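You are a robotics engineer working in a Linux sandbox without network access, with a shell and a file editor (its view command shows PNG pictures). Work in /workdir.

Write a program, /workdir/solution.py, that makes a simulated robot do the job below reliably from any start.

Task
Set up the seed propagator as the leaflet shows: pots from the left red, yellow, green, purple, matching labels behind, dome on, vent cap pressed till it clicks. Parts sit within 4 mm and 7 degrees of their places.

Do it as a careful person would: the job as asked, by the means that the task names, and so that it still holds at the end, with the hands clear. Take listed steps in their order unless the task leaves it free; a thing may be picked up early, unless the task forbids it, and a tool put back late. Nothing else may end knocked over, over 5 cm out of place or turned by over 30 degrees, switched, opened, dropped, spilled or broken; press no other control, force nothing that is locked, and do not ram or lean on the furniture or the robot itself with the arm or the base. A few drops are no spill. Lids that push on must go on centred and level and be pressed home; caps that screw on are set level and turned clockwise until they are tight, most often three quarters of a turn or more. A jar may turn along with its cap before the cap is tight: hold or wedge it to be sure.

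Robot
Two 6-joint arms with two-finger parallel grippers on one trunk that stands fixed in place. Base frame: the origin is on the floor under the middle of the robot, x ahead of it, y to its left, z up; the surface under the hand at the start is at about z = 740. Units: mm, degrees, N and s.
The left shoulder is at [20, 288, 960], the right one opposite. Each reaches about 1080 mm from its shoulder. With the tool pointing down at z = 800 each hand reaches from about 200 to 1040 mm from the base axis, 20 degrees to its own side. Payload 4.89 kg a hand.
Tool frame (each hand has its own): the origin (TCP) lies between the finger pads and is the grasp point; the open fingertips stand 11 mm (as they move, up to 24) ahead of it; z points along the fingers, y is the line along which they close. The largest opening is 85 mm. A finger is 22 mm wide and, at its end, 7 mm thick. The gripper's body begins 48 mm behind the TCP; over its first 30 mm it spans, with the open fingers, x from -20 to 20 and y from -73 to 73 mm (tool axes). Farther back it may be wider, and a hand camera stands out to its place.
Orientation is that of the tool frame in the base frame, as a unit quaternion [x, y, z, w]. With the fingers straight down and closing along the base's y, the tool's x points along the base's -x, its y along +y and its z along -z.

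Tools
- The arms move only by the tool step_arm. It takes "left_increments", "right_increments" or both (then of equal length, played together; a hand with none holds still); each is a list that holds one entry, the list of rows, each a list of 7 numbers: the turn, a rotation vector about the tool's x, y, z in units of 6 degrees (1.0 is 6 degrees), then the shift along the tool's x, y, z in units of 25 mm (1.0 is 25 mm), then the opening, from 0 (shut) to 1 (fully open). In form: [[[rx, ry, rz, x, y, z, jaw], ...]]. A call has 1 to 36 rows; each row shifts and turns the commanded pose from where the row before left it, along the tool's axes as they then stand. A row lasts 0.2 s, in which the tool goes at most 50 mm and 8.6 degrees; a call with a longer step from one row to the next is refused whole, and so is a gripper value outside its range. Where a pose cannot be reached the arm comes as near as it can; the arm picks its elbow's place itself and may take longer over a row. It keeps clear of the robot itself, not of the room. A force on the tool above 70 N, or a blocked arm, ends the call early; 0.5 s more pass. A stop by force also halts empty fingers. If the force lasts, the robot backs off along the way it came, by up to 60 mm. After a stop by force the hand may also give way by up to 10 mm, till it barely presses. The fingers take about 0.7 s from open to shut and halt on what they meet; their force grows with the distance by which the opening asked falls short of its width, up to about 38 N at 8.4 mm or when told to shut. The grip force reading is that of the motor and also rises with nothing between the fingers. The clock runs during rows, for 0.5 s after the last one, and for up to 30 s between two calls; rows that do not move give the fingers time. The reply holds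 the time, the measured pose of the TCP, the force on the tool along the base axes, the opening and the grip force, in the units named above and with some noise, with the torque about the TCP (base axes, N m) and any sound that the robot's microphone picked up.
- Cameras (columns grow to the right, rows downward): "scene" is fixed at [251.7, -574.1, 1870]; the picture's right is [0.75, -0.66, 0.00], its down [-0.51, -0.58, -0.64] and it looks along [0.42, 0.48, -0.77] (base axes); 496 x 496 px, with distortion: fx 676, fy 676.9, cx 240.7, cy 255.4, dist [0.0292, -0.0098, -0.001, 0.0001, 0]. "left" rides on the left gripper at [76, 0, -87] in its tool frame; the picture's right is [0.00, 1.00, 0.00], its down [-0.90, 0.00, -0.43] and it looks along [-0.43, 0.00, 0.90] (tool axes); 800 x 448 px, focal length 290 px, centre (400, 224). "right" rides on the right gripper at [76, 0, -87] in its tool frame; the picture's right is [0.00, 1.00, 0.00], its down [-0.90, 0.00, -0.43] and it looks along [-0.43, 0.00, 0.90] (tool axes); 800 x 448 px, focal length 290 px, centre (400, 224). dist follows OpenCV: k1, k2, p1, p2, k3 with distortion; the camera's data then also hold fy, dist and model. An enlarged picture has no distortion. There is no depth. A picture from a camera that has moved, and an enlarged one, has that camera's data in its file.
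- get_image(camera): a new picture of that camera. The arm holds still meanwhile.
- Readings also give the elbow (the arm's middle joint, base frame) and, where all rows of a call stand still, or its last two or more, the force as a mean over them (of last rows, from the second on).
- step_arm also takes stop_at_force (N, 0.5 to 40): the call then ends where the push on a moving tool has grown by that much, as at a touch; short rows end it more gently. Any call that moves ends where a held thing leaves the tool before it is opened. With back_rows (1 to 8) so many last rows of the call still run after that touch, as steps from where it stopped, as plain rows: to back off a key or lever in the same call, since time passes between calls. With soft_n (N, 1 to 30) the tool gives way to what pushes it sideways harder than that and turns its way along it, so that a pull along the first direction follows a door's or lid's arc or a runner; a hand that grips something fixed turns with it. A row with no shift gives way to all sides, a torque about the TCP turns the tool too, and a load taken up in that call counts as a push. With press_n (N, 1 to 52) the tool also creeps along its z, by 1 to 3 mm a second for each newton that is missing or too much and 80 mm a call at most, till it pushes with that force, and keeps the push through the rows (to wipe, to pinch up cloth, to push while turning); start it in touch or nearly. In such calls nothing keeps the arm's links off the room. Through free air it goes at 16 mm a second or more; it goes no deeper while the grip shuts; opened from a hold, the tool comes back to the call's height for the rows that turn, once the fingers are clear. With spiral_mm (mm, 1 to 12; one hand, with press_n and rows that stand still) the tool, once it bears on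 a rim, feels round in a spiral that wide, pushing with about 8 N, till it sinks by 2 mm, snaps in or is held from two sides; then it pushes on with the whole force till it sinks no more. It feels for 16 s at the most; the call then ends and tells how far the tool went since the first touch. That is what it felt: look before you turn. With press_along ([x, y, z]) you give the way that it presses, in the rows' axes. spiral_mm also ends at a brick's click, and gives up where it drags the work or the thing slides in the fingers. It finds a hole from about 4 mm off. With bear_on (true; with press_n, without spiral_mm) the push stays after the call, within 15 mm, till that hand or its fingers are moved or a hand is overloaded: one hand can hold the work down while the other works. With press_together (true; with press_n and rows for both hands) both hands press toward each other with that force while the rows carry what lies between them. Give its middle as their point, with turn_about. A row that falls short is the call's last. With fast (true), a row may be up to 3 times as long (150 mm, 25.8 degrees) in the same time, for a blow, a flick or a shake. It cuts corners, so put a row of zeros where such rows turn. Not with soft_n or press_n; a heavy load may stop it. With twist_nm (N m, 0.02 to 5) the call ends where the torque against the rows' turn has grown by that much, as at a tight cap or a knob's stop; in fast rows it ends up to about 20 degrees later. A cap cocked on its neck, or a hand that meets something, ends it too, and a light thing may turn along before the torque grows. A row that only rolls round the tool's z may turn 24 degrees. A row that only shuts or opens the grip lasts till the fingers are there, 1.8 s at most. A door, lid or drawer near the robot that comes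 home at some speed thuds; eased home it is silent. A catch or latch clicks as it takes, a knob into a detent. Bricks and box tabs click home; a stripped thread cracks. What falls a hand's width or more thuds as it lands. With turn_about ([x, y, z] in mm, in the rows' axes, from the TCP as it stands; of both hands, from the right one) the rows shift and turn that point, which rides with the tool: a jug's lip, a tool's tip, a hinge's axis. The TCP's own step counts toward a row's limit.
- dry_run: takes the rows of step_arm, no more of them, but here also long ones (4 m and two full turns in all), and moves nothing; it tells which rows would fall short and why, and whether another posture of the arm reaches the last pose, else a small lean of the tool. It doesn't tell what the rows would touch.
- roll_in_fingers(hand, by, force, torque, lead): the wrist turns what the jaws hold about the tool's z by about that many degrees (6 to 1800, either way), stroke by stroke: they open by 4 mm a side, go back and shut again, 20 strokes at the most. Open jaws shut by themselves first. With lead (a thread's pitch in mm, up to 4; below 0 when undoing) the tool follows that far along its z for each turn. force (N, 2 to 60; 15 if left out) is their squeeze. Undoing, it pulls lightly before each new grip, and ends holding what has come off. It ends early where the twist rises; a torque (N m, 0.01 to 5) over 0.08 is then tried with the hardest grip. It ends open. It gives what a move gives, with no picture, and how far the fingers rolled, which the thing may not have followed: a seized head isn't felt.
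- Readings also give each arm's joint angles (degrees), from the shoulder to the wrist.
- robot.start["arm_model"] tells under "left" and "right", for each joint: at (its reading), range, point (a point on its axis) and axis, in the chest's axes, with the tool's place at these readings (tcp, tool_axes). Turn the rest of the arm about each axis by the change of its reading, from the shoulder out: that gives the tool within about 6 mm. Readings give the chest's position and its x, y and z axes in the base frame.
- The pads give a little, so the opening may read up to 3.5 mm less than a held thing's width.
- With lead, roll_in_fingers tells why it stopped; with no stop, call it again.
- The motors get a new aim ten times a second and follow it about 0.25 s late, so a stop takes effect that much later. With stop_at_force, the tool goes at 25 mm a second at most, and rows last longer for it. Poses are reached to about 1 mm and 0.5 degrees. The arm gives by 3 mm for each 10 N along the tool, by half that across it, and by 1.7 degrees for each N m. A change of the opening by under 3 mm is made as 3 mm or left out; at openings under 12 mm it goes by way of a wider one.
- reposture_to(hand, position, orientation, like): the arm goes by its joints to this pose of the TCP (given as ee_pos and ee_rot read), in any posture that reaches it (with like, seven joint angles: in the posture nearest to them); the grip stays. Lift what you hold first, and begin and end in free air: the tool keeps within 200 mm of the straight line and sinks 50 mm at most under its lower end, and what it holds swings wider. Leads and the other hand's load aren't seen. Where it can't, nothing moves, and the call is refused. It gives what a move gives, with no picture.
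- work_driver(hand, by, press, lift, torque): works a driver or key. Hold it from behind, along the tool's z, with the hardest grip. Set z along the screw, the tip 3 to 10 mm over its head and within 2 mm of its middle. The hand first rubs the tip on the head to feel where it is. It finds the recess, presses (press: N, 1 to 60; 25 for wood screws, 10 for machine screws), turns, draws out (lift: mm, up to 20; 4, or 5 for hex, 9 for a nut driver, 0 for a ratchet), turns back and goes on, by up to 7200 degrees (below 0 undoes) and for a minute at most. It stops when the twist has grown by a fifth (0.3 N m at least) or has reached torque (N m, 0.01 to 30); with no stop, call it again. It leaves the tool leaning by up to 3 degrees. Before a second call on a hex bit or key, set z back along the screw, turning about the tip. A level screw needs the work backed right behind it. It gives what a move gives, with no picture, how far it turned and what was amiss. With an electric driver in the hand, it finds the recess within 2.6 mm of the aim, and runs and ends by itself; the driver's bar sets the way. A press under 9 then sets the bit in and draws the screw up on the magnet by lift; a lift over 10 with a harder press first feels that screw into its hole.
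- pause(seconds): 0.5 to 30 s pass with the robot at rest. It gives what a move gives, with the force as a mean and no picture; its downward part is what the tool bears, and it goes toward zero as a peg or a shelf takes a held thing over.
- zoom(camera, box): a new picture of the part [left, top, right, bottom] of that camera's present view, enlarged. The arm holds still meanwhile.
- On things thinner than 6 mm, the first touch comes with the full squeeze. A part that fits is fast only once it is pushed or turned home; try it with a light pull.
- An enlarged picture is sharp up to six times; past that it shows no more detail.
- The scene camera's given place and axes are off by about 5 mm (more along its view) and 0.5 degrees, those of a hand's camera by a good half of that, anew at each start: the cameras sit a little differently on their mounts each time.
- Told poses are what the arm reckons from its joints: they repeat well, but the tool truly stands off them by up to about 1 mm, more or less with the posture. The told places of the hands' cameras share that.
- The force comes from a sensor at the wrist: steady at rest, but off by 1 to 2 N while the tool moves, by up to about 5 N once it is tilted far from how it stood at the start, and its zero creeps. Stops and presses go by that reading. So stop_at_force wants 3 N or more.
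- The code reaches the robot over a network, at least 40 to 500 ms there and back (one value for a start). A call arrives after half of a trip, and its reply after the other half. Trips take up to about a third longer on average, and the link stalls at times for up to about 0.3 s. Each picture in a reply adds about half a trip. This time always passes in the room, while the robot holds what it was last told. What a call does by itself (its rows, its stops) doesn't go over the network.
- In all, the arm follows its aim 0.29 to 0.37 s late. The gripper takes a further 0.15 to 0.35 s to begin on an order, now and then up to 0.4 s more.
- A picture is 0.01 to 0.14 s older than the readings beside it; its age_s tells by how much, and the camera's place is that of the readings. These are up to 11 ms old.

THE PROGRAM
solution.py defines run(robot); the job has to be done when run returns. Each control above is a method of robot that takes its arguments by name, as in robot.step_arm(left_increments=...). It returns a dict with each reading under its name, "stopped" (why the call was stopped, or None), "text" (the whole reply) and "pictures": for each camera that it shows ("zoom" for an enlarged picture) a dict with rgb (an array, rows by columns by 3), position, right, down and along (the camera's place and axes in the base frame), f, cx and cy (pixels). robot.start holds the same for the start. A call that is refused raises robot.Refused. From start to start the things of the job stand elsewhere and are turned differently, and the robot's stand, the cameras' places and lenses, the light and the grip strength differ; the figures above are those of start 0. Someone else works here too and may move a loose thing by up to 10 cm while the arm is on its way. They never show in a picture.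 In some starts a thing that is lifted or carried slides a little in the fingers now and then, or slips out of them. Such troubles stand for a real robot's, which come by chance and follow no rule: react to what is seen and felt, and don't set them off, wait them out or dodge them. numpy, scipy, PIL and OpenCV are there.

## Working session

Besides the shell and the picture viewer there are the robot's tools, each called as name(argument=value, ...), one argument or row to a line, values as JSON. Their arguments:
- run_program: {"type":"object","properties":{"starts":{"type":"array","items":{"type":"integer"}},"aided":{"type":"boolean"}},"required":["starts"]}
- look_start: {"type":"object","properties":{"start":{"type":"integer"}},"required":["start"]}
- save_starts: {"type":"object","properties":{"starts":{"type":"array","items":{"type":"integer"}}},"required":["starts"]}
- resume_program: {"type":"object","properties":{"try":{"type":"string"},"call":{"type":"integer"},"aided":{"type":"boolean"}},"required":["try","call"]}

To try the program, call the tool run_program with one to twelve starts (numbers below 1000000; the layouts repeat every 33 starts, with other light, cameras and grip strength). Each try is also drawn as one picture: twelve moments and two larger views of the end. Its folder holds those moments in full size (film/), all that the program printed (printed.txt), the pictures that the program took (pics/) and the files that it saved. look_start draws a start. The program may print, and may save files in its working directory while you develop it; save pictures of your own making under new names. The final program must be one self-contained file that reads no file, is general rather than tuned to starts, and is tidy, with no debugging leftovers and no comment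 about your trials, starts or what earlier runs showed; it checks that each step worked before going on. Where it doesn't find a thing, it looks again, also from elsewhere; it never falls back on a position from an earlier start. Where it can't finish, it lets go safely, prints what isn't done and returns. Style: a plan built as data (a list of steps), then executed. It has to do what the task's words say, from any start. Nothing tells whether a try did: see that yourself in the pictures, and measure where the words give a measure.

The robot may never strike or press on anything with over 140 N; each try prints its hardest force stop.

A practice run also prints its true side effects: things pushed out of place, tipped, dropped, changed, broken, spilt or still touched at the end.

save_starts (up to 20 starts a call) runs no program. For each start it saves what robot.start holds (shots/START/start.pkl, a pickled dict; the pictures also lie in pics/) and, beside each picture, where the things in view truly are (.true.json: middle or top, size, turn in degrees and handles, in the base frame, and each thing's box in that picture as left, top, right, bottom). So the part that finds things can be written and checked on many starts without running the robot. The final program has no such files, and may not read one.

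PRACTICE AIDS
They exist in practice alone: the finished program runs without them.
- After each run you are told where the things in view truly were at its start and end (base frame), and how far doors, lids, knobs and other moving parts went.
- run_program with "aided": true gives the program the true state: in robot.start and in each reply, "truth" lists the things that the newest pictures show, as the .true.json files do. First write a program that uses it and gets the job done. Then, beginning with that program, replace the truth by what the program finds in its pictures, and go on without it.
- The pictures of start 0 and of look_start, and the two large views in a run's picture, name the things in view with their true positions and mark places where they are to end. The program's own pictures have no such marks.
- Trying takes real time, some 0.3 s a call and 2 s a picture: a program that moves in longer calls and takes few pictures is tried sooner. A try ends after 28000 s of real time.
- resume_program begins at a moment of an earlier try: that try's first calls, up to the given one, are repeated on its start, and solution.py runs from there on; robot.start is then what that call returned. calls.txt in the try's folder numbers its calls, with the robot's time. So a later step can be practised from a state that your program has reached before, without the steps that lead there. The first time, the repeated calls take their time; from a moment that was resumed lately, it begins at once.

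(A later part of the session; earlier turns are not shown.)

```bash
cd /workdir && ls && wc -l src/*.py && cat build.sh && cat src/p1_geometry.py src/p2_parts.py
```

```text
ba.py
build.sh
ed.py
harness.py
lg.sh
lib0.py
m1.py
m2.py
m3.py
m4.py
m5.py
m6.py
meas.py
pics
runs
shots
solution.py
src
start0
stats.py
t_col.py
t_fall.py
t_route.py
t_search.py
t_track.py
t_wall.py
tmp
  106 src/dev.py
   35 src/exp.py
  165 src/p1_geometry.py
  180 src/p2_parts.py
  438 src/p3_vision.py
  186 src/p4_arm.py
  231 src/p5a_bench.py
  131 src/p5c_grasps.py
  305 src/p6_steps.py
   56 src/p7_plan.py
 1833 total
#!/bin/bash
cd /workdir
if [ "$1" = final ]; then cat src/p[1-7]*_*.py > solution.py; else cat src/p[1-7]*_*.py src/dev.py ${1:+src/$1.py} > solution.py; fi
python3 -c "import solution" && wc -l solution.py
"""Sets up the seed propagator: pot plate, pots, labels, dome and vent cap.

Each part is known by its shape and is found by fitting that shape to the edges in the
hand cameras' pictures. Lengths are in mm, angles in degrees and forces in N. A pose is
a 4 x 4 matrix in the base frame; a part's own frame sits in the middle of its underside.
"""
from collections import Counter
from dataclasses import dataclass, replace
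from functools import lru_cache
from itertools import product

import cv2
import numpy as np
from numpy.linalg import inv, norm
from scipy.ndimage import gaussian_filter1d
from scipy.spatial.transform import Rotation


# ---------------------------------------------------------------- frames and solids

def frame(position=(0, 0, 0), yaw=0.0, pitch=0.0, roll=0.0):
    pose = np.eye(4)
    pose[:3, :3] = Rotation.from_euler("ZYX", [yaw, pitch, roll], degrees=True).as_matrix()
    pose[:3, 3] = position
    return pose


def nudge(change):
    """The pose(s) for a shift and a rotation vector, given as six numbers."""
    change = np.asarray(change, float)
    pose = np.tile(np.eye(4), change.shape[:-1] + (1, 1))
    pose[..., :3, :3] = Rotation.from_rotvec(change[..., 3:], degrees=True).as_matrix()
    pose[..., :3, 3] = change[..., :3]
    return pose


def raised(pose, height):
    return frame((0, 0, height)) @ pose


def carry(pose, points):
    return np.asarray(points, float) @ pose[:3, :3].T + pose[:3, 3]


def carry_edges(pose, edges):
    return np.hstack([carry(pose, edges[:, :3]), edges[:, 3:] @ pose[:3, :3].T])


def turn_between(a, b):
    """The rotation vector that takes pose a to pose b, in a's axes."""
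    return Rotation.from_matrix(a[:3, :3].T @ b[:3, :3]).as_rotvec(degrees=True)


def heading(pose):
    return np.degrees(np.arctan2(pose[1, 0], pose[0, 0]))


def levelled(pose, height):
    return frame((*pose[:2, 3], height), heading(pose))


def slant(a, b=np.eye(4)):
    """The angle between the z axes of two poses."""
    return np.degrees(np.arccos(np.clip(a[:3, 2] @ b[:3, 2], -1, 1)))


def wrap(angle, period=360.0):
    return (angle + period / 2) % period - period / 2


@dataclass
class Solid:
    """A box or an upright cylinder in the frame of its owner."""
    centre: np.ndarray
    half: np.ndarray
    is_round: bool = False
    is_clear: bool = False

    def distance(self, points):
        offset = points - self.centre
        excess = np.abs(offset) - self.half
        if self.is_round:
            excess = np.c_[norm(offset[:, :2], axis=1) - self.half[0], excess[:, 2]]
        return norm(np.maximum(excess, 0), axis=1) + np.minimum(excess.max(axis=1), 0)

    def hides(self, eye, points):
        """Which of the points have this solid between them and the eye."""
        start, ray, half = eye - self.centre, points - eye + 1e-9, self.half - 0.3
        near, far = np.sort([(-half - start) / ray, (half - start) / ray], axis=0)
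        if self.is_round:
            square = (ray[:, :2] ** 2).sum(axis=1)
            middle = -(ray[:, :2] @ start[:2]) / square
            chord = np.sqrt(np.maximum(
                middle ** 2 - (start[:2] @ start[:2] - half[0] ** 2) / square, 0))
            near[:, 0], far[:, 0] = middle - chord, middle + chord
        enter, leave = near.max(axis=1), far.min(axis=1)
        return (enter < leave) & (leave > 0) & (enter < 1)

    def surface(self, spacing):
        axes = [np.linspace(-1, 1, int(np.ceil(2 * h / spacing)) + 1) for h in self.half]
        grid = np.stack(np.meshgrid(*axes), axis=-1).reshape(-1, 3)
        grid = grid[np.abs(grid).max(axis=1) == 1]
        if self.is_round:
            grid[:, :2] /= np.maximum(norm(grid[:, :2], axis=1, keepdims=True), 1)
        return self.centre + grid * self.half


def box(half_x, half_y, bottom, top, x=0.0, y=0.0, is_clear=False):
    return Solid(np.array([x, y, (bottom + top) / 2]),
                 np.array([half_x, half_y, (top - bottom) / 2]), is_clear=is_clear)


def cylinder(radius, bottom, top):
    return Solid(np.array([0, 0, (bottom + top) / 2]),
                 np.array([radius, radius, (top - bottom) / 2]), is_round=True)


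def line(start, end, count):
    """Edge samples: each row is a point and the edge's direction there."""
    start, span = np.array(start, float), np.subtract(end, start)
    along = (np.arange(count)[:, None] + 0.7) / (count + 0.4)
    return np.hstack([start + along * span, np.tile(span / norm(span), (count, 1))])


def rectangle(half_x, half_y, z, counts, x=0.0, y=0.0):
    return np.vstack(
        [line((x - half_x, y + s * half_y, z), (x + half_x, y + s * half_y, z), counts[0])
         for s in (-1, 1)]
        + [line((x + s * half_x, y - half_y, z), (x + s * half_x, y + half_y, z), counts[1])
           for s in (-1, 1)])


def circle(radius, z, count, x=0.0, y=0.0):
    angle = np.linspace(0, 2 * np.pi, count, endpoint=False)
    cos, sin, zero = np.cos(angle), np.sin(angle), np.zeros(count)
    return np.c_[x + radius * cos, y + radius * sin, z + zero, -sin, cos, zero]


def uprights(half_x, half_y, bottom, top, count):
    return np.vstack([line((sx * half_x, sy * half_y, bottom), (sx * half_x, sy * half_y, top), count)
                      for sx in (-1, 1) for sy in (-1, 1)])


def clearance(points, solids):
    """The least distance from the points to the (pose, solid) pairs, counted up to 30 mm."""
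    least = 30.0
    for pose, solid in solids:
        local = carry(inv(pose), points)
        near = local[(np.abs(local - solid.centre) < solid.half + least).all(axis=1)]
        least = solid.distance(near).min(initial=least)
        if least <= 0:
            break
    return least


def robust_fit(misfit, values, softness, trust):
    """Makes misfit(values) small, heeding outliers little; each value has a unit prior."""
    for _ in range(5):
        errors = misfit(values)
        slopes = np.array([misfit(values + 1e-3 * unit) - errors for unit in np.eye(len(values))]) / 1e-3
        weighted = slopes * trust / (1 + (errors / softness) ** 2)
        values = values - np.linalg.solve(weighted @ slopes.T + np.eye(len(values)),
                                          weighted @ errors + values)
    return values


# ---------------------------------------------------------------- the parts

@dataclass(eq=False)
class Grip:
    """Where a part is held to set it down: the jaws close along its x axis, between two heights."""
    width: float
    low: float
    high: float


@dataclass(eq=False)
class Pinch:
    """Where a fallen part can be picked up."""
    width: float
    patch: np.ndarray    # a row of points, midway between the jaws
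    axes: np.ndarray     # the jaws close along y of these


def across(width, low, high):
    return Pinch(width, np.linspace((0, 0, low), (0, 0, high), 9), frame(yaw=90))


@dataclass(eq=False)
class Shape:
    height: float
    symmetry: float            # the turn about z that leaves it the same; 0 for a round part
    cell: float                # the spacing of the grid on which it is searched for
    outline: np.ndarray        # a few edges that show from anywhere above
    edges: np.ndarray
    solids: list
    contour: np.ndarray = None    # rounded edges, which show only on the far side
    skin: np.ndarray = None    # points that show its colour
    halo: np.ndarray = None    # points just beside it, which show another colour
    is_flat: bool = False      # seen edge on, it looks like any straight edge
    grip: Grip = None
    pinches: tuple = ()
    entry: float = 0.0         # how far it goes down into its seat
    tip: float = 0.3           # how far from level it may rest
    landmark: "Shape" = None   # a round feature by which it is found
    stand: Solid = None        # the holder that it stands in

    @property
    def radius(self):
        return norm(self.edges[:, :2], axis=1).max()

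    @property
    def centre(self):
        return self.edges[:, :3].mean(axis=0)

    def slop(self, size):
        """The shifts along its axes and the turns about them that move its edges by about `size`."""
        squares = self.edges[:, :3].var(axis=0)
        turns = np.degrees(size / np.sqrt(squares.sum() - squares))
        return np.r_[size, size, size, turns * (1, 1, bool(self.symmetry))]


TABLE = 740.0
BOARD = 12.0    # the thickness of the boards on which the parts are laid out
ROW = ("red", "yellow", "green", "purple")    # from the left
STATIONS = (-111.0, -45.0, 45.0, 111.0)       # their places along the plate
HOLE_Y, SOCKET_Y = -10.0, 31.0

TROUGH = Shape(
    height=52, symmetry=180, cell=6,
    outline=rectangle(150.5, 55.5, 52, (8, 4)),
    edges=np.vstack([rectangle(152, 57, 52, (40, 18)), rectangle(149, 54, 52, (20, 9)),
                     rectangle(146, 51, 49, (10, 5))]),
    solids=[box(152, 57, 0, 5)]
    + [box(152, 1.5, 0, 52, y=s * 55.5) for s in (-1, 1)]
    + [box(1.5, 57, 0, 52, x=s * 150.5) for s in (-1, 1)]
    + [box(152, 3, 0, 49, y=s * 54) for s in (-1, 1)]
    + [box(3, 57, 0, 49, x=s * 149) for s in (-1, 1)],
    skin=rectangle(149, 54, 50, (6, 3))[:, :3])

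PLATE = Shape(
    height=34, symmetry=360, cell=6,
    outline=np.vstack([rectangle(145, 50, 4, (3, 1))]
                      + [circle(23, 4, 5, x, HOLE_Y) for x in STATIONS]),
    edges=np.vstack([rectangle(145, 50, 4, (24, 9))]
                    + [circle(23, 4, 24, x, HOLE_Y) for x in STATIONS]
                    + [rectangle(10.4, 4.9, 16, (4, 2), x, SOCKET_Y) for x in STATIONS]
                    + [rectangle(7.3, 1.8, 14.5, (4, 1), x, SOCKET_Y) for x in STATIONS]),
    solids=[box(145, 50, 0, 4), box(5, 22, 4, 34)]
    + [box(10.4, 4.9, 4, 14.5, x, SOCKET_Y) for x in STATIONS],
    grip=Grip(width=10, low=9, high=34), entry=14, tip=1.5)

POT = Shape(
    height=53, symmetry=0, cell=3,
    outline=circle(25.2, 53, 16),
    edges=np.vstack([circle(26, 53, 40), circle(24.3, 53, 40), circle(26, 33, 24),
                     circle(18, 0, 20)]),
    solids=[cylinder(26, 33, 52), cylinder(20.5, 16, 33), cylinder(18.6, 0, 16)],
    skin=np.vstack([circle(25.2, 52, 7), circle(25.2, 48, 9)])[:, :3],
    grip=Grip(width=52, low=37, high=53), pinches=(across(41, 4, 24), across(52, 36, 50)), entry=33)

LABEL = Shape(
    height=43, symmetry=180, cell=3,
    outline=np.vstack([line((-19, 0, z), (19, 0, z), 4) for z in (15, 43)]
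                      + [line((x, 0, 15), (x, 0, 43), 3) for x in (-19, 19)]),
    edges=np.vstack([rectangle(19, 1.2, 42.8, (14, 1)), uprights(19, 0.8, 15, 43, 7),
                     rectangle(6, 1.2, 15.1, (6, 0), x=-13), rectangle(6, 1.2, 15.1, (6, 0), x=13),
                     uprights(7, 1.5, 3, 15, 5), line((-4, 0, -0.3), (4, 0, -0.3), 8)]
                    + [line((4 * s, 0, 0), (7 * s, 0, 3), 3) for s in (-1, 1)]),
    solids=[box(19, 1.3, 15.1, 42.8), box(7, 1.5, 3, 15)],
    skin=np.array([(x, 0, z) for x in (-15, -5, 5, 15) for z in (20, 39)], float),
    halo=np.array([(-26, 0, 24), (-26, 0, 38), (26, 0, 24), (26, 0, 38),
                   (-10, 0, 56), (10, 0, 56), (-15, 0, 6), (15, 0, 6)], float),
    is_flat=True, grip=Grip(width=38, low=21, high=43),
    pinches=(across(14, 4, 13), across(38, 16, 26), across(38, 24, 38),
             Pinch(43, np.linspace((-4, 0, 21.5), (4, 0, 21.5), 9), frame(roll=90))),
    entry=15, tip=0.5, stand=box(12, 6, 0, 13))

KNOB = Shape(
    height=93, symmetry=0, cell=3,
    outline=np.vstack([circle(8.9, 93.3, 10), circle(19, 86, 10)]),
    edges=np.vstack([circle(8.9, 93.3, 36), circle(19, 86, 40), circle(19, 68, 28)]),
    solids=[cylinder(19, 68, 86), cylinder(12.4, 86, 92)], tip=4)

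DOME = Shape(
    height=93, symmetry=180, cell=3,
    outline=KNOB.outline,
    edges=np.vstack([KNOB.edges, rectangle(144.3, 49.4, 0, (24, 8)),
                     rectangle(142.4, 47.2, 0.7, (24, 8))]),
    solids=KNOB.solids + [box(144.5, 49.5, 0, 68, is_clear=True)],
    grip=Grip(width=38, low=71, high=86), entry=10, tip=4, landmark=KNOB)

CAP = Shape(
    height=16, symmetry=0, cell=3,
    outline=circle(18.2, 16, 16),
    edges=np.vstack([circle(17.65, 16.3, 48), circle(19, 0, 40), circle(14, 0, 24), circle(11.3, 3, 20)]),
    contour=circle(19, 14.5, 48),
    solids=[cylinder(18.9, 2.9, 14.4), cylinder(17.9, 14, 16.5)],
    skin=np.vstack([circle(13, 16, 8), circle(4, 16, 2)])[:, :3], halo=circle(28, 8, 8)[:, :3],
    grip=Grip(width=38, low=2.5, high=16), pinches=(across(38, 2, 12),), entry=7)

# A colour is its hue, the spread of that hue, and its least saturation in shade and in glare.
COLOURS = {"red": (0, 16, 0.45, 0.3), "orange": (20, 11, 0.66, 0.64), "yellow": (42, 14, 0.70, 0.66),
           "green": (102, 36, 0.45, 0.15), "blue": (218, 30, 0.18, 0.18), "purple": (296, 42, 0.32, 0.12)}


@dataclass(eq=False)
class Part:
    name: str
    shape: Shape
    colour: str = None
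    parent: "Part" = None
    seat: np.ndarray = None    # its place, in its parent's frame
    pose: np.ndarray = None
    is_seated: bool = False
    holder: "Arm" = None
    is_astray: bool = False    # it has left the pose that is noted for it
    has_fallen: bool = False   # it may lie any way

    @property
    def middle(self):
        return carry(self.pose, (0, 0, self.shape.height / 2))

    @property
    def place(self):
        return self.parent.pose @ self.seat

    @property
    def heights(self):
        return carry(self.pose, self.shape.edges[:, :3])[:, 2]

    def placed_solids(self):
        return [(self.pose, solid) for solid in self.shape.solids]


def parts_list():
    trough = Part("trough", TROUGH, "blue", is_seated=True)
    plate = Part("plate", PLATE, None, trough, frame((0, 0, 38)))
    dome = Part("dome", DOME, None, plate, frame((0, 0, 4)))
    parts = [trough, plate, dome, Part("cap", CAP, "orange", dome, frame((0, 0, 86)))]
    for colour, x in zip(ROW, STATIONS):
        parts += [Part(f"{colour} pot", POT, colour, plate, frame((x, HOLE_Y, -29))),
                  Part(f"{colour} label", LABEL, colour, plate, frame((x, SOCKET_Y, 1)))]
    return {part.name: part for part in parts}
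```

```bash
cd /workdir && cat src/p3_vision.py
```

```text
# ---------------------------------------------------------------- seeing

EDGE_BINS = 8
RANDOM = np.random.default_rng(0)


class View:
    """A picture with the pose of its camera, and the maps that are derived from it."""

    def __init__(self, picture, mount, blinds):
        axes = np.array([picture["right"], picture["down"], picture["along"]], float).T
        self.told = np.eye(4)
        self.told[:3, :3] = Rotation.from_matrix(axes).as_matrix()
        self.told[:3, 3] = picture["position"]
        self.camera = self.told @ mount
        self.blinds = blinds
        self.focal = float(picture["f"])
        self.centre = np.array([picture["cx"], picture["cy"]], float) - 0.5
        rgb = np.asarray(picture["rgb"], np.float32)
        self.size = np.array(rgb.shape[1::-1])
        self.smooth = cv2.GaussianBlur(rgb, (0, 0), 0.8)
        self.hsv = cv2.cvtColor(self.smooth, cv2.COLOR_RGB2HSV)
        self.directed = self._directed_edges(rgb)
        self._maps = {}

    @staticmethod
    def _directed_edges(rgb):
        """How clearly an edge runs through each pixel, for each direction, from 0 to 1."""
        level = np.log(cv2.GaussianBlur(rgb, (0, 0), 1.0) + 16)
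        gx = cv2.Sobel(level, cv2.CV_32F, 1, 0, scale=1 / 8)
        gy = cv2.Sobel(level, cv2.CV_32F, 0, 1, scale=1 / 8)
        xx, xy, yy = (gx * gx).mean(axis=2), (gx * gy).mean(axis=2), (gy * gy).mean(axis=2)
        maps = []
        for angle in np.arange(EDGE_BINS) * np.pi / EDGE_BINS:
            cos, sin = float(np.cos(angle)), float(np.sin(angle))
            along = cos * cos * xx + 2 * cos * sin * xy + sin * sin * yy
            across = np.sqrt(np.maximum(xx + yy - 4 * along, 0))
            maps.append(across / (across + 0.035))
        return maps

    def edge_maps(self, slack):
        """The edge maps, widened by `slack` pixels; clutter of all directions counts less."""
        if slack not in self._maps:
            maps = np.array([widened(m, slack) for m in self.directed])
            self._maps[slack] = maps - 0.5 * maps.min(axis=0)
        return self._maps[slack]

    def colour_map(self, colour, slack):
        if (colour, slack) not in self._maps:
            hue, spread, *saturations = COLOURS[colour]
            saturation = np.interp(self.hsv[..., 2], (100, 170), saturations)
            likeness = np.exp(-0.5 * (wrap(self.hsv[..., 0] - hue) / spread) ** 4)
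            likeness *= np.clip((self.hsv[..., 1] - saturation) / 0.2 + 0.5, 0, 1)
            likeness *= np.clip(self.hsv[..., 2] / 15 - 0.7, 0, 1)
            self._maps[colour, slack] = widened(likeness, slack)
        return self._maps[colour, slack]

    def project(self, points, camera=None):
        camera = self.camera if camera is None else camera
        local = (points - camera[:3, 3]) @ camera[:3, :3]
        return self.centre + self.focal * local[:, :2] / np.maximum(local[:, 2:], 1)

    def ground(self, pixels, height):
        """Where the rays through these pixels meet a level plane."""
        rays = np.c_[(pixels - self.centre) / self.focal, np.ones(len(pixels))] @ self.camera[:3, :3].T
        drop = np.maximum(-rays[:, 2:], 0.3)
        return self.camera[:3, 3] + rays * (self.camera[2, 3] - height) / drop

    def scale(self, point):
        """Pixels per mm at a point."""
        return self.focal / max((point - self.camera[:3, 3]) @ self.camera[:3, 2], 30)

    def shows(self, points, solids):
        pixels = self.project(points)
        seen = ((pixels > 5) & (pixels < self.size - 6)).all(axis=1)
        return seen & self.faces(points, self.blinds + solids)

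    def faces(self, points, solids):
        """Which of the points none of the solids hides."""
        free = np.ones(len(points), bool)
        for pose, solid in solids:
            if not solid.is_clear:
                back = inv(pose)
                free &= ~solid.hides(carry(back, self.camera[:3, 3]), carry(back, points))
        return free

    def _look_up(self, maps, points, poses, directions=None):
        """The mean of the map's values at the points, for each of many poses."""
        local = (inv(self.camera) @ poses).astype(np.float32)
        place = local[:, :3, :3] @ points.T.astype(np.float32) + local[:, :3, 3:]
        depth = np.maximum(place[:, 2], 1)
        x, y = place[:, 0] / depth, place[:, 1] / depth
        column = (x * self.focal + float(self.centre[0] + 0.5)).astype(np.int32)
        row = (y * self.focal + float(self.centre[1] + 0.5)).astype(np.int32)
        inside = (column > 0) & (column < self.size[0]) & (row > 0) & (row < self.size[1])
        index = (row * int(self.size[0]) + column) * inside
        if directions is not None:
            way = local[:, :3, :3] @ directions.T.astype(np.float32)
            angle = np.arctan2(way[:, 1] - y * way[:, 2], way[:, 0] - x * way[:, 2])
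            bins = (angle * (EDGE_BINS / np.pi) + EDGE_BINS + 0.5).astype(np.int32) % EDGE_BINS
            index = index + bins * int(self.size.prod())
        return (maps.ravel()[index] * inside).mean(axis=1)

    def blobs(self, colour, points):
        """How much each point looks like the middle of a small thing of that colour."""
        likeness = self.colour_map(colour, 0)
        near, wide = (cv2.blur(likeness, (int(size * self.scale(points.mean(axis=0))) + 1,) * 2) for size in (16, 110))
        pixels = np.clip(self.project(points), 0, self.size - 1).astype(int)
        return (near - 0.8 * wide)[pixels[:, 1], pixels[:, 0]]

    def colour_match(self, part, skin, poses, slack):
        if part.colour is None or len(skin) == 0:
            return np.ones(len(poses))
        match = self._look_up(self.colour_map(part.colour, slack), skin, poses)
        if part.shape.halo is not None:
            match *= 1 - 0.8 * self._look_up(self.colour_map(part.colour, 0), part.shape.halo, poses)
        if part.shape.is_flat:
            rays = poses[:, :3, 3] - self.camera[:3, 3]
            match *= np.clip(5 * np.abs((rays * poses[:, :3, 1]).sum(axis=1)) / norm(rays, axis=1), 0.3, 1)
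        return match

    def match(self, part, edges, skin, poses, slack):
        """How well the picture bears out each of the poses."""
        strength = self._look_up(self.edge_maps(slack), edges[:, :3], poses, edges[:, 3:])
        return strength * np.clip(self.colour_match(part, skin, poses, slack) / 0.65, 0.2, 1)

    def profiles(self, edges, steps):
        """The colours across each edge sample, with its pixel and its normal."""
        pixels = self.project(edges[:, :3])
        along = self.project(edges[:, :3] + 0.1 * edges[:, 3:]) - pixels
        along /= norm(along, axis=1, keepdims=True) + 1e-9
        normal = np.c_[-along[:, 1], along[:, 0]]
        profile = 0
        for aside in (-2, -1, 0, 1, 2):
            at = ((pixels + aside * along)[:, None] + steps[:, None] * normal[:, None]).astype(np.float32)
            profile = profile + cv2.remap(self.smooth, at[..., 0], at[..., 1], cv2.INTER_LINEAR,
                                          borderMode=cv2.BORDER_REPLICATE) / 5
        return profile, pixels, normal

    def nearest_edges(self, edges, reach):
        """Finds the picture's edge beside each sample: (found, its pixel, its normal)."""
        steps = np.arange(-reach - 1, reach + 1.01, 0.5)
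        profile, pixels, normal = self.profiles(edges, steps)
        slope = norm(profile[:, 2:] - profile[:, :-2], axis=2)
        before, peak, after, steps = slope[:, :-2], slope[:, 1:-1], slope[:, 2:], steps[2:-2]
        merit = np.sqrt(peak) * np.exp(-0.5 * (steps / reach) ** 2)
        merit *= (peak >= before) & (peak >= after) & (peak > 2.5)
        best = np.arange(len(edges)), merit.argmax(axis=1)
        bend = np.minimum(before[best] - 2 * peak[best] + after[best], -1e-6)
        offset = steps[best[1]] + np.clip(0.25 * (before[best] - after[best]) / bend, -0.5, 0.5)
        return merit[best] > 0, pixels + normal * offset[:, None], normal


def widened(image, slack):
    if slack == 0:
        return image
    disc = cv2.getStructuringElement(cv2.MORPH_ELLIPSE, (2 * slack + 1, 2 * slack + 1))
    return cv2.GaussianBlur(cv2.dilate(image, disc), (0, 0), 0.4 * slack)


@dataclass
class Freedom:
    """How far a part may be from where it is thought to be, along and about the axes of `pivot`."""
    pivot: np.ndarray
    spread: np.ndarray

    def moved(self, pose, amounts):
        return self.pivot @ nudge(amounts * self.spread) @ inv(self.pivot) @ pose


def resting(part, shift, rise, turn, tip=None):
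    """The freedom of a part that stands on something."""
    tip = part.shape.tip if tip is None else tip
    pivot = frame(carry(part.pose, part.shape.outline[:, :3].mean(axis=0)))
    return Freedom(pivot, np.array([shift, shift, rise, tip, tip, turn * bool(part.shape.symmetry)]))


def adrift(part, size):
    """The freedom of a part that may move any way."""
    return Freedom(part.pose @ frame(part.shape.centre), part.shape.slop(size))


@dataclass
class Sighting:
    pose: np.ndarray
    share: float = 0.0      # of the part's edges, the share that is in view
    support: float = 0.0    # of those, the share that the picture bears out
    colour: float = 0.0
    merit: float = 0.0

    @property
    def rank(self):
        return self.merit * self.support * self.share ** 0.5

    @property
    def is_sure(self):
        """Good enough for a part that is seen where it is expected."""
        return self.support > 0.5 and self.colour > 0.4 and self.merit > 0.15

    @property
    def is_plain(self):
        """Good enough for a part that might be anywhere."""
        return self.share > 0.6 and self.support > 0.55 and self.support * self.colour * self.merit > 0.28


def exposed(view, part, pose):
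    """The part's edges that face the camera, in the part's frame."""
    shape = part.shape
    own = [(pose, solid) for solid in shape.solids]
    if shape.stand is not None and part.holder is None and slant(pose) < 10:
        own.append((pose, shape.stand))
    edges = shape.edges
    if shape.contour is not None:
        to_eye = carry(inv(pose), view.camera[:3, 3]) - shape.contour[:, :3]
        edges = np.vstack([edges, shape.contour[(to_eye * shape.contour[:, :3])[:, :2].sum(axis=1) < 0]])
    return edges[view.faces(carry(pose, edges[:, :3]), own)]


def in_view(view, part, pose, others):
    """The part's edges and skin points that the camera can see, in the part's frame."""
    edges = exposed(view, part, pose)
    skin = np.zeros((0, 3)) if part.shape.skin is None else part.shape.skin
    seen = view.shows(carry(pose, np.vstack([edges[:, :3], skin])), others)
    return edges[seen[:len(edges)]], skin[seen[len(edges):]]


def misfits(view, camera, pose, edges, pixels, normals):
    return ((view.project(carry(pose, edges[:, :3]), camera) - pixels) * normals).sum(axis=1)


def paired(view, edges, pose, reach):
    found, pixels, normals = view.nearest_edges(carry_edges(pose, edges), reach)
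    return edges[found], pixels[found], normals[found]


def sights(views, part, pose, others):
    """Each view that shows enough of the part, with the edges and skin points that it shows."""
    found = [(view, *in_view(view, part, pose, others)) for view in views]
    return [sight for sight in found if len(sight[1]) >= 15]


def appraise(views, part, pose, others):
    marks = []
    for view, edges, skin in sights(views, part, pose, others):
        errors = misfits(view, view.camera, pose, *paired(view, edges, pose, 2.5))
        tolerance = max(0.9, 0.25 * view.scale(pose[:3, 3]))
        marks.append((len(edges) / len(exposed(view, part, pose)), (np.abs(errors) < tolerance).sum() / len(edges),
                      view.colour_match(part, skin, pose[None], 1)[0], view.match(part, edges, skin, pose[None], 0)[0]))
    if not marks:
        return Sighting(pose)
    shares, rest = np.array(marks)[:, 0], np.array(marks)[:, 1:]
    return Sighting(pose, shares.sum() / len(views), *np.average(rest, axis=0, weights=shares))


def pair_up(seen, pose, reach):
    return [(view, paired(view, edges, pose, reach)) for view, edges, _ in seen]


def all_misfits(pairs, pose):
    return np.concatenate([misfits(view, view.camera, pose, *pair) for view, pair in pairs])


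def polish(views, part, amounts, freedom, others):
    """Fits the part's edges to the pictures', to a fraction of a pixel."""
    for reach in (3.5, 2.5, 2.0):
        pose = freedom.moved(part.pose, amounts)
        pairs = pair_up(sights(views, part, pose, others), pose, reach)
        if not pairs:
            break
        amounts = robust_fit(lambda trial: all_misfits(pairs, freedom.moved(part.pose, trial)), amounts,
                             softness=reach / 4, trust=100 / (len(all_misfits(pairs, pose)) + 100))
    return appraise(views, part, freedom.moved(part.pose, amounts), others)


def likely_moves(views, part, centre, freedom, others):
    """Lets many random poses slide onto the pictures' edges, and gives the best few."""
    pose = freedom.moved(part.pose, centre)
    seen = sights(views, part, pose, others)
    if not seen:
        return [centre]
    pairs = [(view, (edges, *view.profiles(carry_edges(pose, edges), np.zeros(1))[1:])) for view, edges, _ in seen]
    slopes = 10 * np.array([all_misfits(pairs, freedom.moved(part.pose, centre + step)) for step in 0.1 * np.eye(6)])
    reach = int(min(3 * norm(slopes, axis=0).max() + 6, 90))
    profile = np.vstack([view.profiles(carry_edges(pose, edges), np.arange(-reach, reach + 1.0))[0]
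                         for view, edges, _ in seen])
    contrast = (np.gradient(np.log(profile + 16), axis=1) ** 2).mean(axis=2)
    peaks = (contrast >= np.roll(contrast, 1, axis=1)) & (contrast >= np.roll(contrast, -1, axis=1))
    strength = peaks * contrast / (contrast + 0.025 ** 2)
    give = inv(0.6 * slopes @ slopes.T + 4 * np.eye(6))
    trials = np.vstack([centre, RANDOM.normal(size=(500, 6))])
    for blur in (4, 3, 2, 1.5, 1.2):
        pull = blur ** 2 * np.gradient(np.log(gaussian_filter1d(strength, blur, axis=1) + 0.04 / blur), axis=1)
        for _ in range(4):
            index = np.clip(np.rint((trials - centre) @ slopes).astype(int) + reach, 0, 2 * reach)
            trials += (pull[np.arange(len(pull)), index] @ slopes.T - 4 * trials) @ give
    poses = freedom.moved(part.pose, trials)
    merits = np.mean([view.match(part, edges, skin, poses, 0) for view, edges, skin in seen], axis=0)
    merits -= 0.002 * (trials ** 2).sum(axis=1)
    best = []
    for _ in range(2):
        best.append(trials[merits.argmax()])
        merits[np.abs((trials - best[-1]) @ slopes).mean(axis=1) < 1] = -np.inf
    return best


def track(views, part, freedom, others):
    """Finds a part near the pose that it is thought to have."""
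    first = likely_moves(views, part, np.zeros(6), freedom, others)[0]
    starts = [np.zeros(6), first, *likely_moves(views, part, first, freedom, others)]
    fits = [(polish(views, part, start, freedom, others), 1 + 0.01 * start @ start) for start in starts]
    return max(fits, key=lambda fit: fit[0].rank / fit[1])[0]


def best_of(view, part, poses, slack, rise, others):
    """Follows up the few most likely of many poses, and gives the best sighting."""
    shape = part.shape
    merits = view.match(part, shape.edges, shape.skin, poses, slack)
    fits = []
    while len(poses) and len(fits) < 5:
        guess = replace(part, pose=poses[merits.argmax()])
        turn = np.degrees(shape.cell / shape.radius)
        fits.append(track([view], guess, resting(guess, shape.cell, rise, turn), others))
        apart = norm((poses - guess.pose)[:, :3] @ (shape.radius, 0, 0, 1), axis=1) > 12
        poses, merits = poses[apart], merits[apart]
    return max(fits, key=lambda fit: fit.rank, default=Sighting(np.eye(4)))


def search(view, part, posture, others, rise):
    """Looks all over the picture for a part that lies like `posture`, give or take `rise`."""
    shape = part.shape
    if shape.landmark is not None:
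        return search_by_landmark(view, part, posture, others, rise + 2)
    height = carry(posture, shape.outline[:, :3])[:, 2].mean()
    corners = view.ground(np.array([(0, 0), (0, 1), (1, 0), (1, 1)]) * view.size, height)
    spans = [np.arange(low, high, shape.cell)
             for low, high in zip(corners.min(axis=0)[:2], corners.max(axis=0)[:2])]
    places = np.stack(np.meshgrid(*spans, [0.0]), axis=-1).reshape(-1, 3)
    places = places[view.shows(places + (0, 0, height), others)]
    slack = int(round(0.7 * shape.cell * view.scale(corners.mean(axis=0))))
    period = shape.symmetry if slant(posture) < 1 else 360
    poses = []
    for yaw in np.arange(0, max(period, 1), np.degrees(1.3 * shape.cell / shape.radius)):
        trials = np.tile(frame(yaw=yaw) @ posture, (len(places), 1, 1))
        trials[:, :3, 3] += places
        if part.colour is not None:
            trials = trials[view.colour_match(part, shape.skin, trials, slack) > 0.4]
        merit = view.match(part, shape.outline, shape.skin, trials, slack)
        poses.append(trials[np.argsort(-merit)[:60]])
    return best_of(view, part, np.concatenate(poses), slack, rise, others)


def search_by_landmark(view, part, posture, others, rise):
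    """Finds the part's round landmark, then tries all headings and small tilts about it."""
    landmark = search(view, replace(part, shape=part.shape.landmark), posture, others, rise)
    if not landmark.is_sure:
        return Sighting(posture)
    centre = part.shape.outline[:, :3].mean(axis=0)
    tips = np.linspace(-2, 2, 9) * part.shape.tip
    turns = np.stack(np.meshgrid(np.arange(0, 180, 1.5), tips, tips), axis=-1).reshape(-1, 3)
    poses = np.tile(frame(carry(landmark.pose, centre)), (len(turns), 1, 1))
    poses[:, :3, :3] = Rotation.from_euler("ZYX", turns, degrees=True).as_matrix()
    slack = int(round(1.5 * view.scale(landmark.pose[:3, 3])))
    return best_of(view, part, poses @ frame(-centre), slack, rise, others)


def scatter(views, part, target, reach, others):
    """Random poses round a spot: a small part lies any way where its colour shows, a large one tips."""
    if part.shape.radius > 50:
        changes = RANDOM.normal(size=(40000, 6)) * (reach / 4, reach / 4, 25, 35, 10, 20)
        turns = nudge(changes * (0, 0, 0, 1, 1, 1))
        return nudge(changes * (1, 1, 1, 0, 0, 0)) @ frame(target, heading(part.pose)) @ turns
    spots = target + RANDOM.normal(size=(150000, 3)) * (reach / 2, reach / 2, 0)
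    spots[:, 2] = RANDOM.uniform(TABLE, TABLE + 150, len(spots))
    likeness = np.mean([view.blobs(part.colour, spots) for view in views], axis=0)
    best = np.argsort(-likeness)[:6000]
    spots, likeness = spots[best], likeness[best].clip(0.01) ** 3
    for pose, solid in others:
        likeness[solid.distance(carry(inv(pose), spots)) < (0 if solid.is_clear else 2)] *= 1e-3
    poses = np.tile(np.eye(4), (30000, 1, 1))
    poses[:, :3, 3] = spots[RANDOM.choice(len(spots), len(poses), p=likeness / likeness.sum())]
    poses[:, :3, :3] = Rotation.from_quat(RANDOM.normal(size=(len(poses), 4))).as_matrix()
    return poses


def search_fallen(views, part, target, others, reach):
    """Looks round a spot for a part that may lie any way, by letting random poses settle on its edges."""
    shape = part.shape
    back = frame(-shape.centre)
    edges = shape.edges[::len(shape.edges) // 80 + 1]

    def merits(poses, size):
        flat = poses.reshape(-1, 4, 4) @ back
        marks = np.mean([view.match(part, edges, shape.skin, flat, round(0.6 * size * view.scale(target)))
                         for view in views], axis=0)
        if not shape.pinches:
            marks *= flat[:, 2, 2] > -0.2
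        return marks.reshape(poses.shape[:-2])

    sizes = np.array([6, 6, 5, 4, 4, 3, 3, 2, 2, 1.5, 1.5]) * (1 if shape.radius < 50 else 1.6)
    poses = scatter(views, part, target, reach, others)
    poses = poses[np.argsort(-merits(poses, sizes[0]))[:80]]
    for size in sizes:
        changes = RANDOM.normal(size=(len(poses), 80, 6)) * shape.slop(0.55 * size)
        changes[:, 0] = 0
        trials = poses[:, None] @ nudge(changes.reshape(-1, 6)).reshape(len(poses), -1, 4, 4)
        marks = merits(trials, size)
        poses = trials[np.arange(len(poses)), marks.argmax(axis=1)][np.argsort(-marks.max(axis=1))]
    fits = []
    while len(poses) and len(fits) < 6:
        guess = replace(part, pose=poses[0] @ back)
        fits.append(track(views, guess, adrift(guess, 2), others))
        poses = poses[norm((poses - poses[0])[:, :3] @ (0, 0, 15, 1), axis=1) > 5]
    return max(fits, key=lambda fit: fit.rank)


def fit_mount(seen, parts):
    """Finds how a camera truly sits on its hand, from (view, part, edges, pose) of many views.

    Returns the correction to the camera's told pose, the parts' poses and the typical misfit.
    """
    freedoms = [resting(part, 10, 10, 5) for part in parts]
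    mount_spread = np.array([5, 5, 8, 0.6, 0.6, 0.6])
    pairs = [(view, part, paired(view, edges, pose, 2.0)) for view, part, edges, pose in seen]

    def unpack(values):
        return nudge(values[:6] * mount_spread), {
            part: freedom.moved(part.pose, amounts)
            for part, freedom, amounts in zip(parts, freedoms, values[6:].reshape(-1, 6))}

    def misfit(values):
        mount, poses = unpack(values)
        return np.concatenate([misfits(view, view.told @ mount, poses[part], *pair) for view, part, pair in pairs])

    values = np.zeros(6 + 6 * len(parts))
    for softness in (20.0, 2.0, 0.5):
        values = robust_fit(misfit, values, softness, trust=1.0)
    return *unpack(values), np.quantile(np.abs(misfit(values)), 0.7)
```

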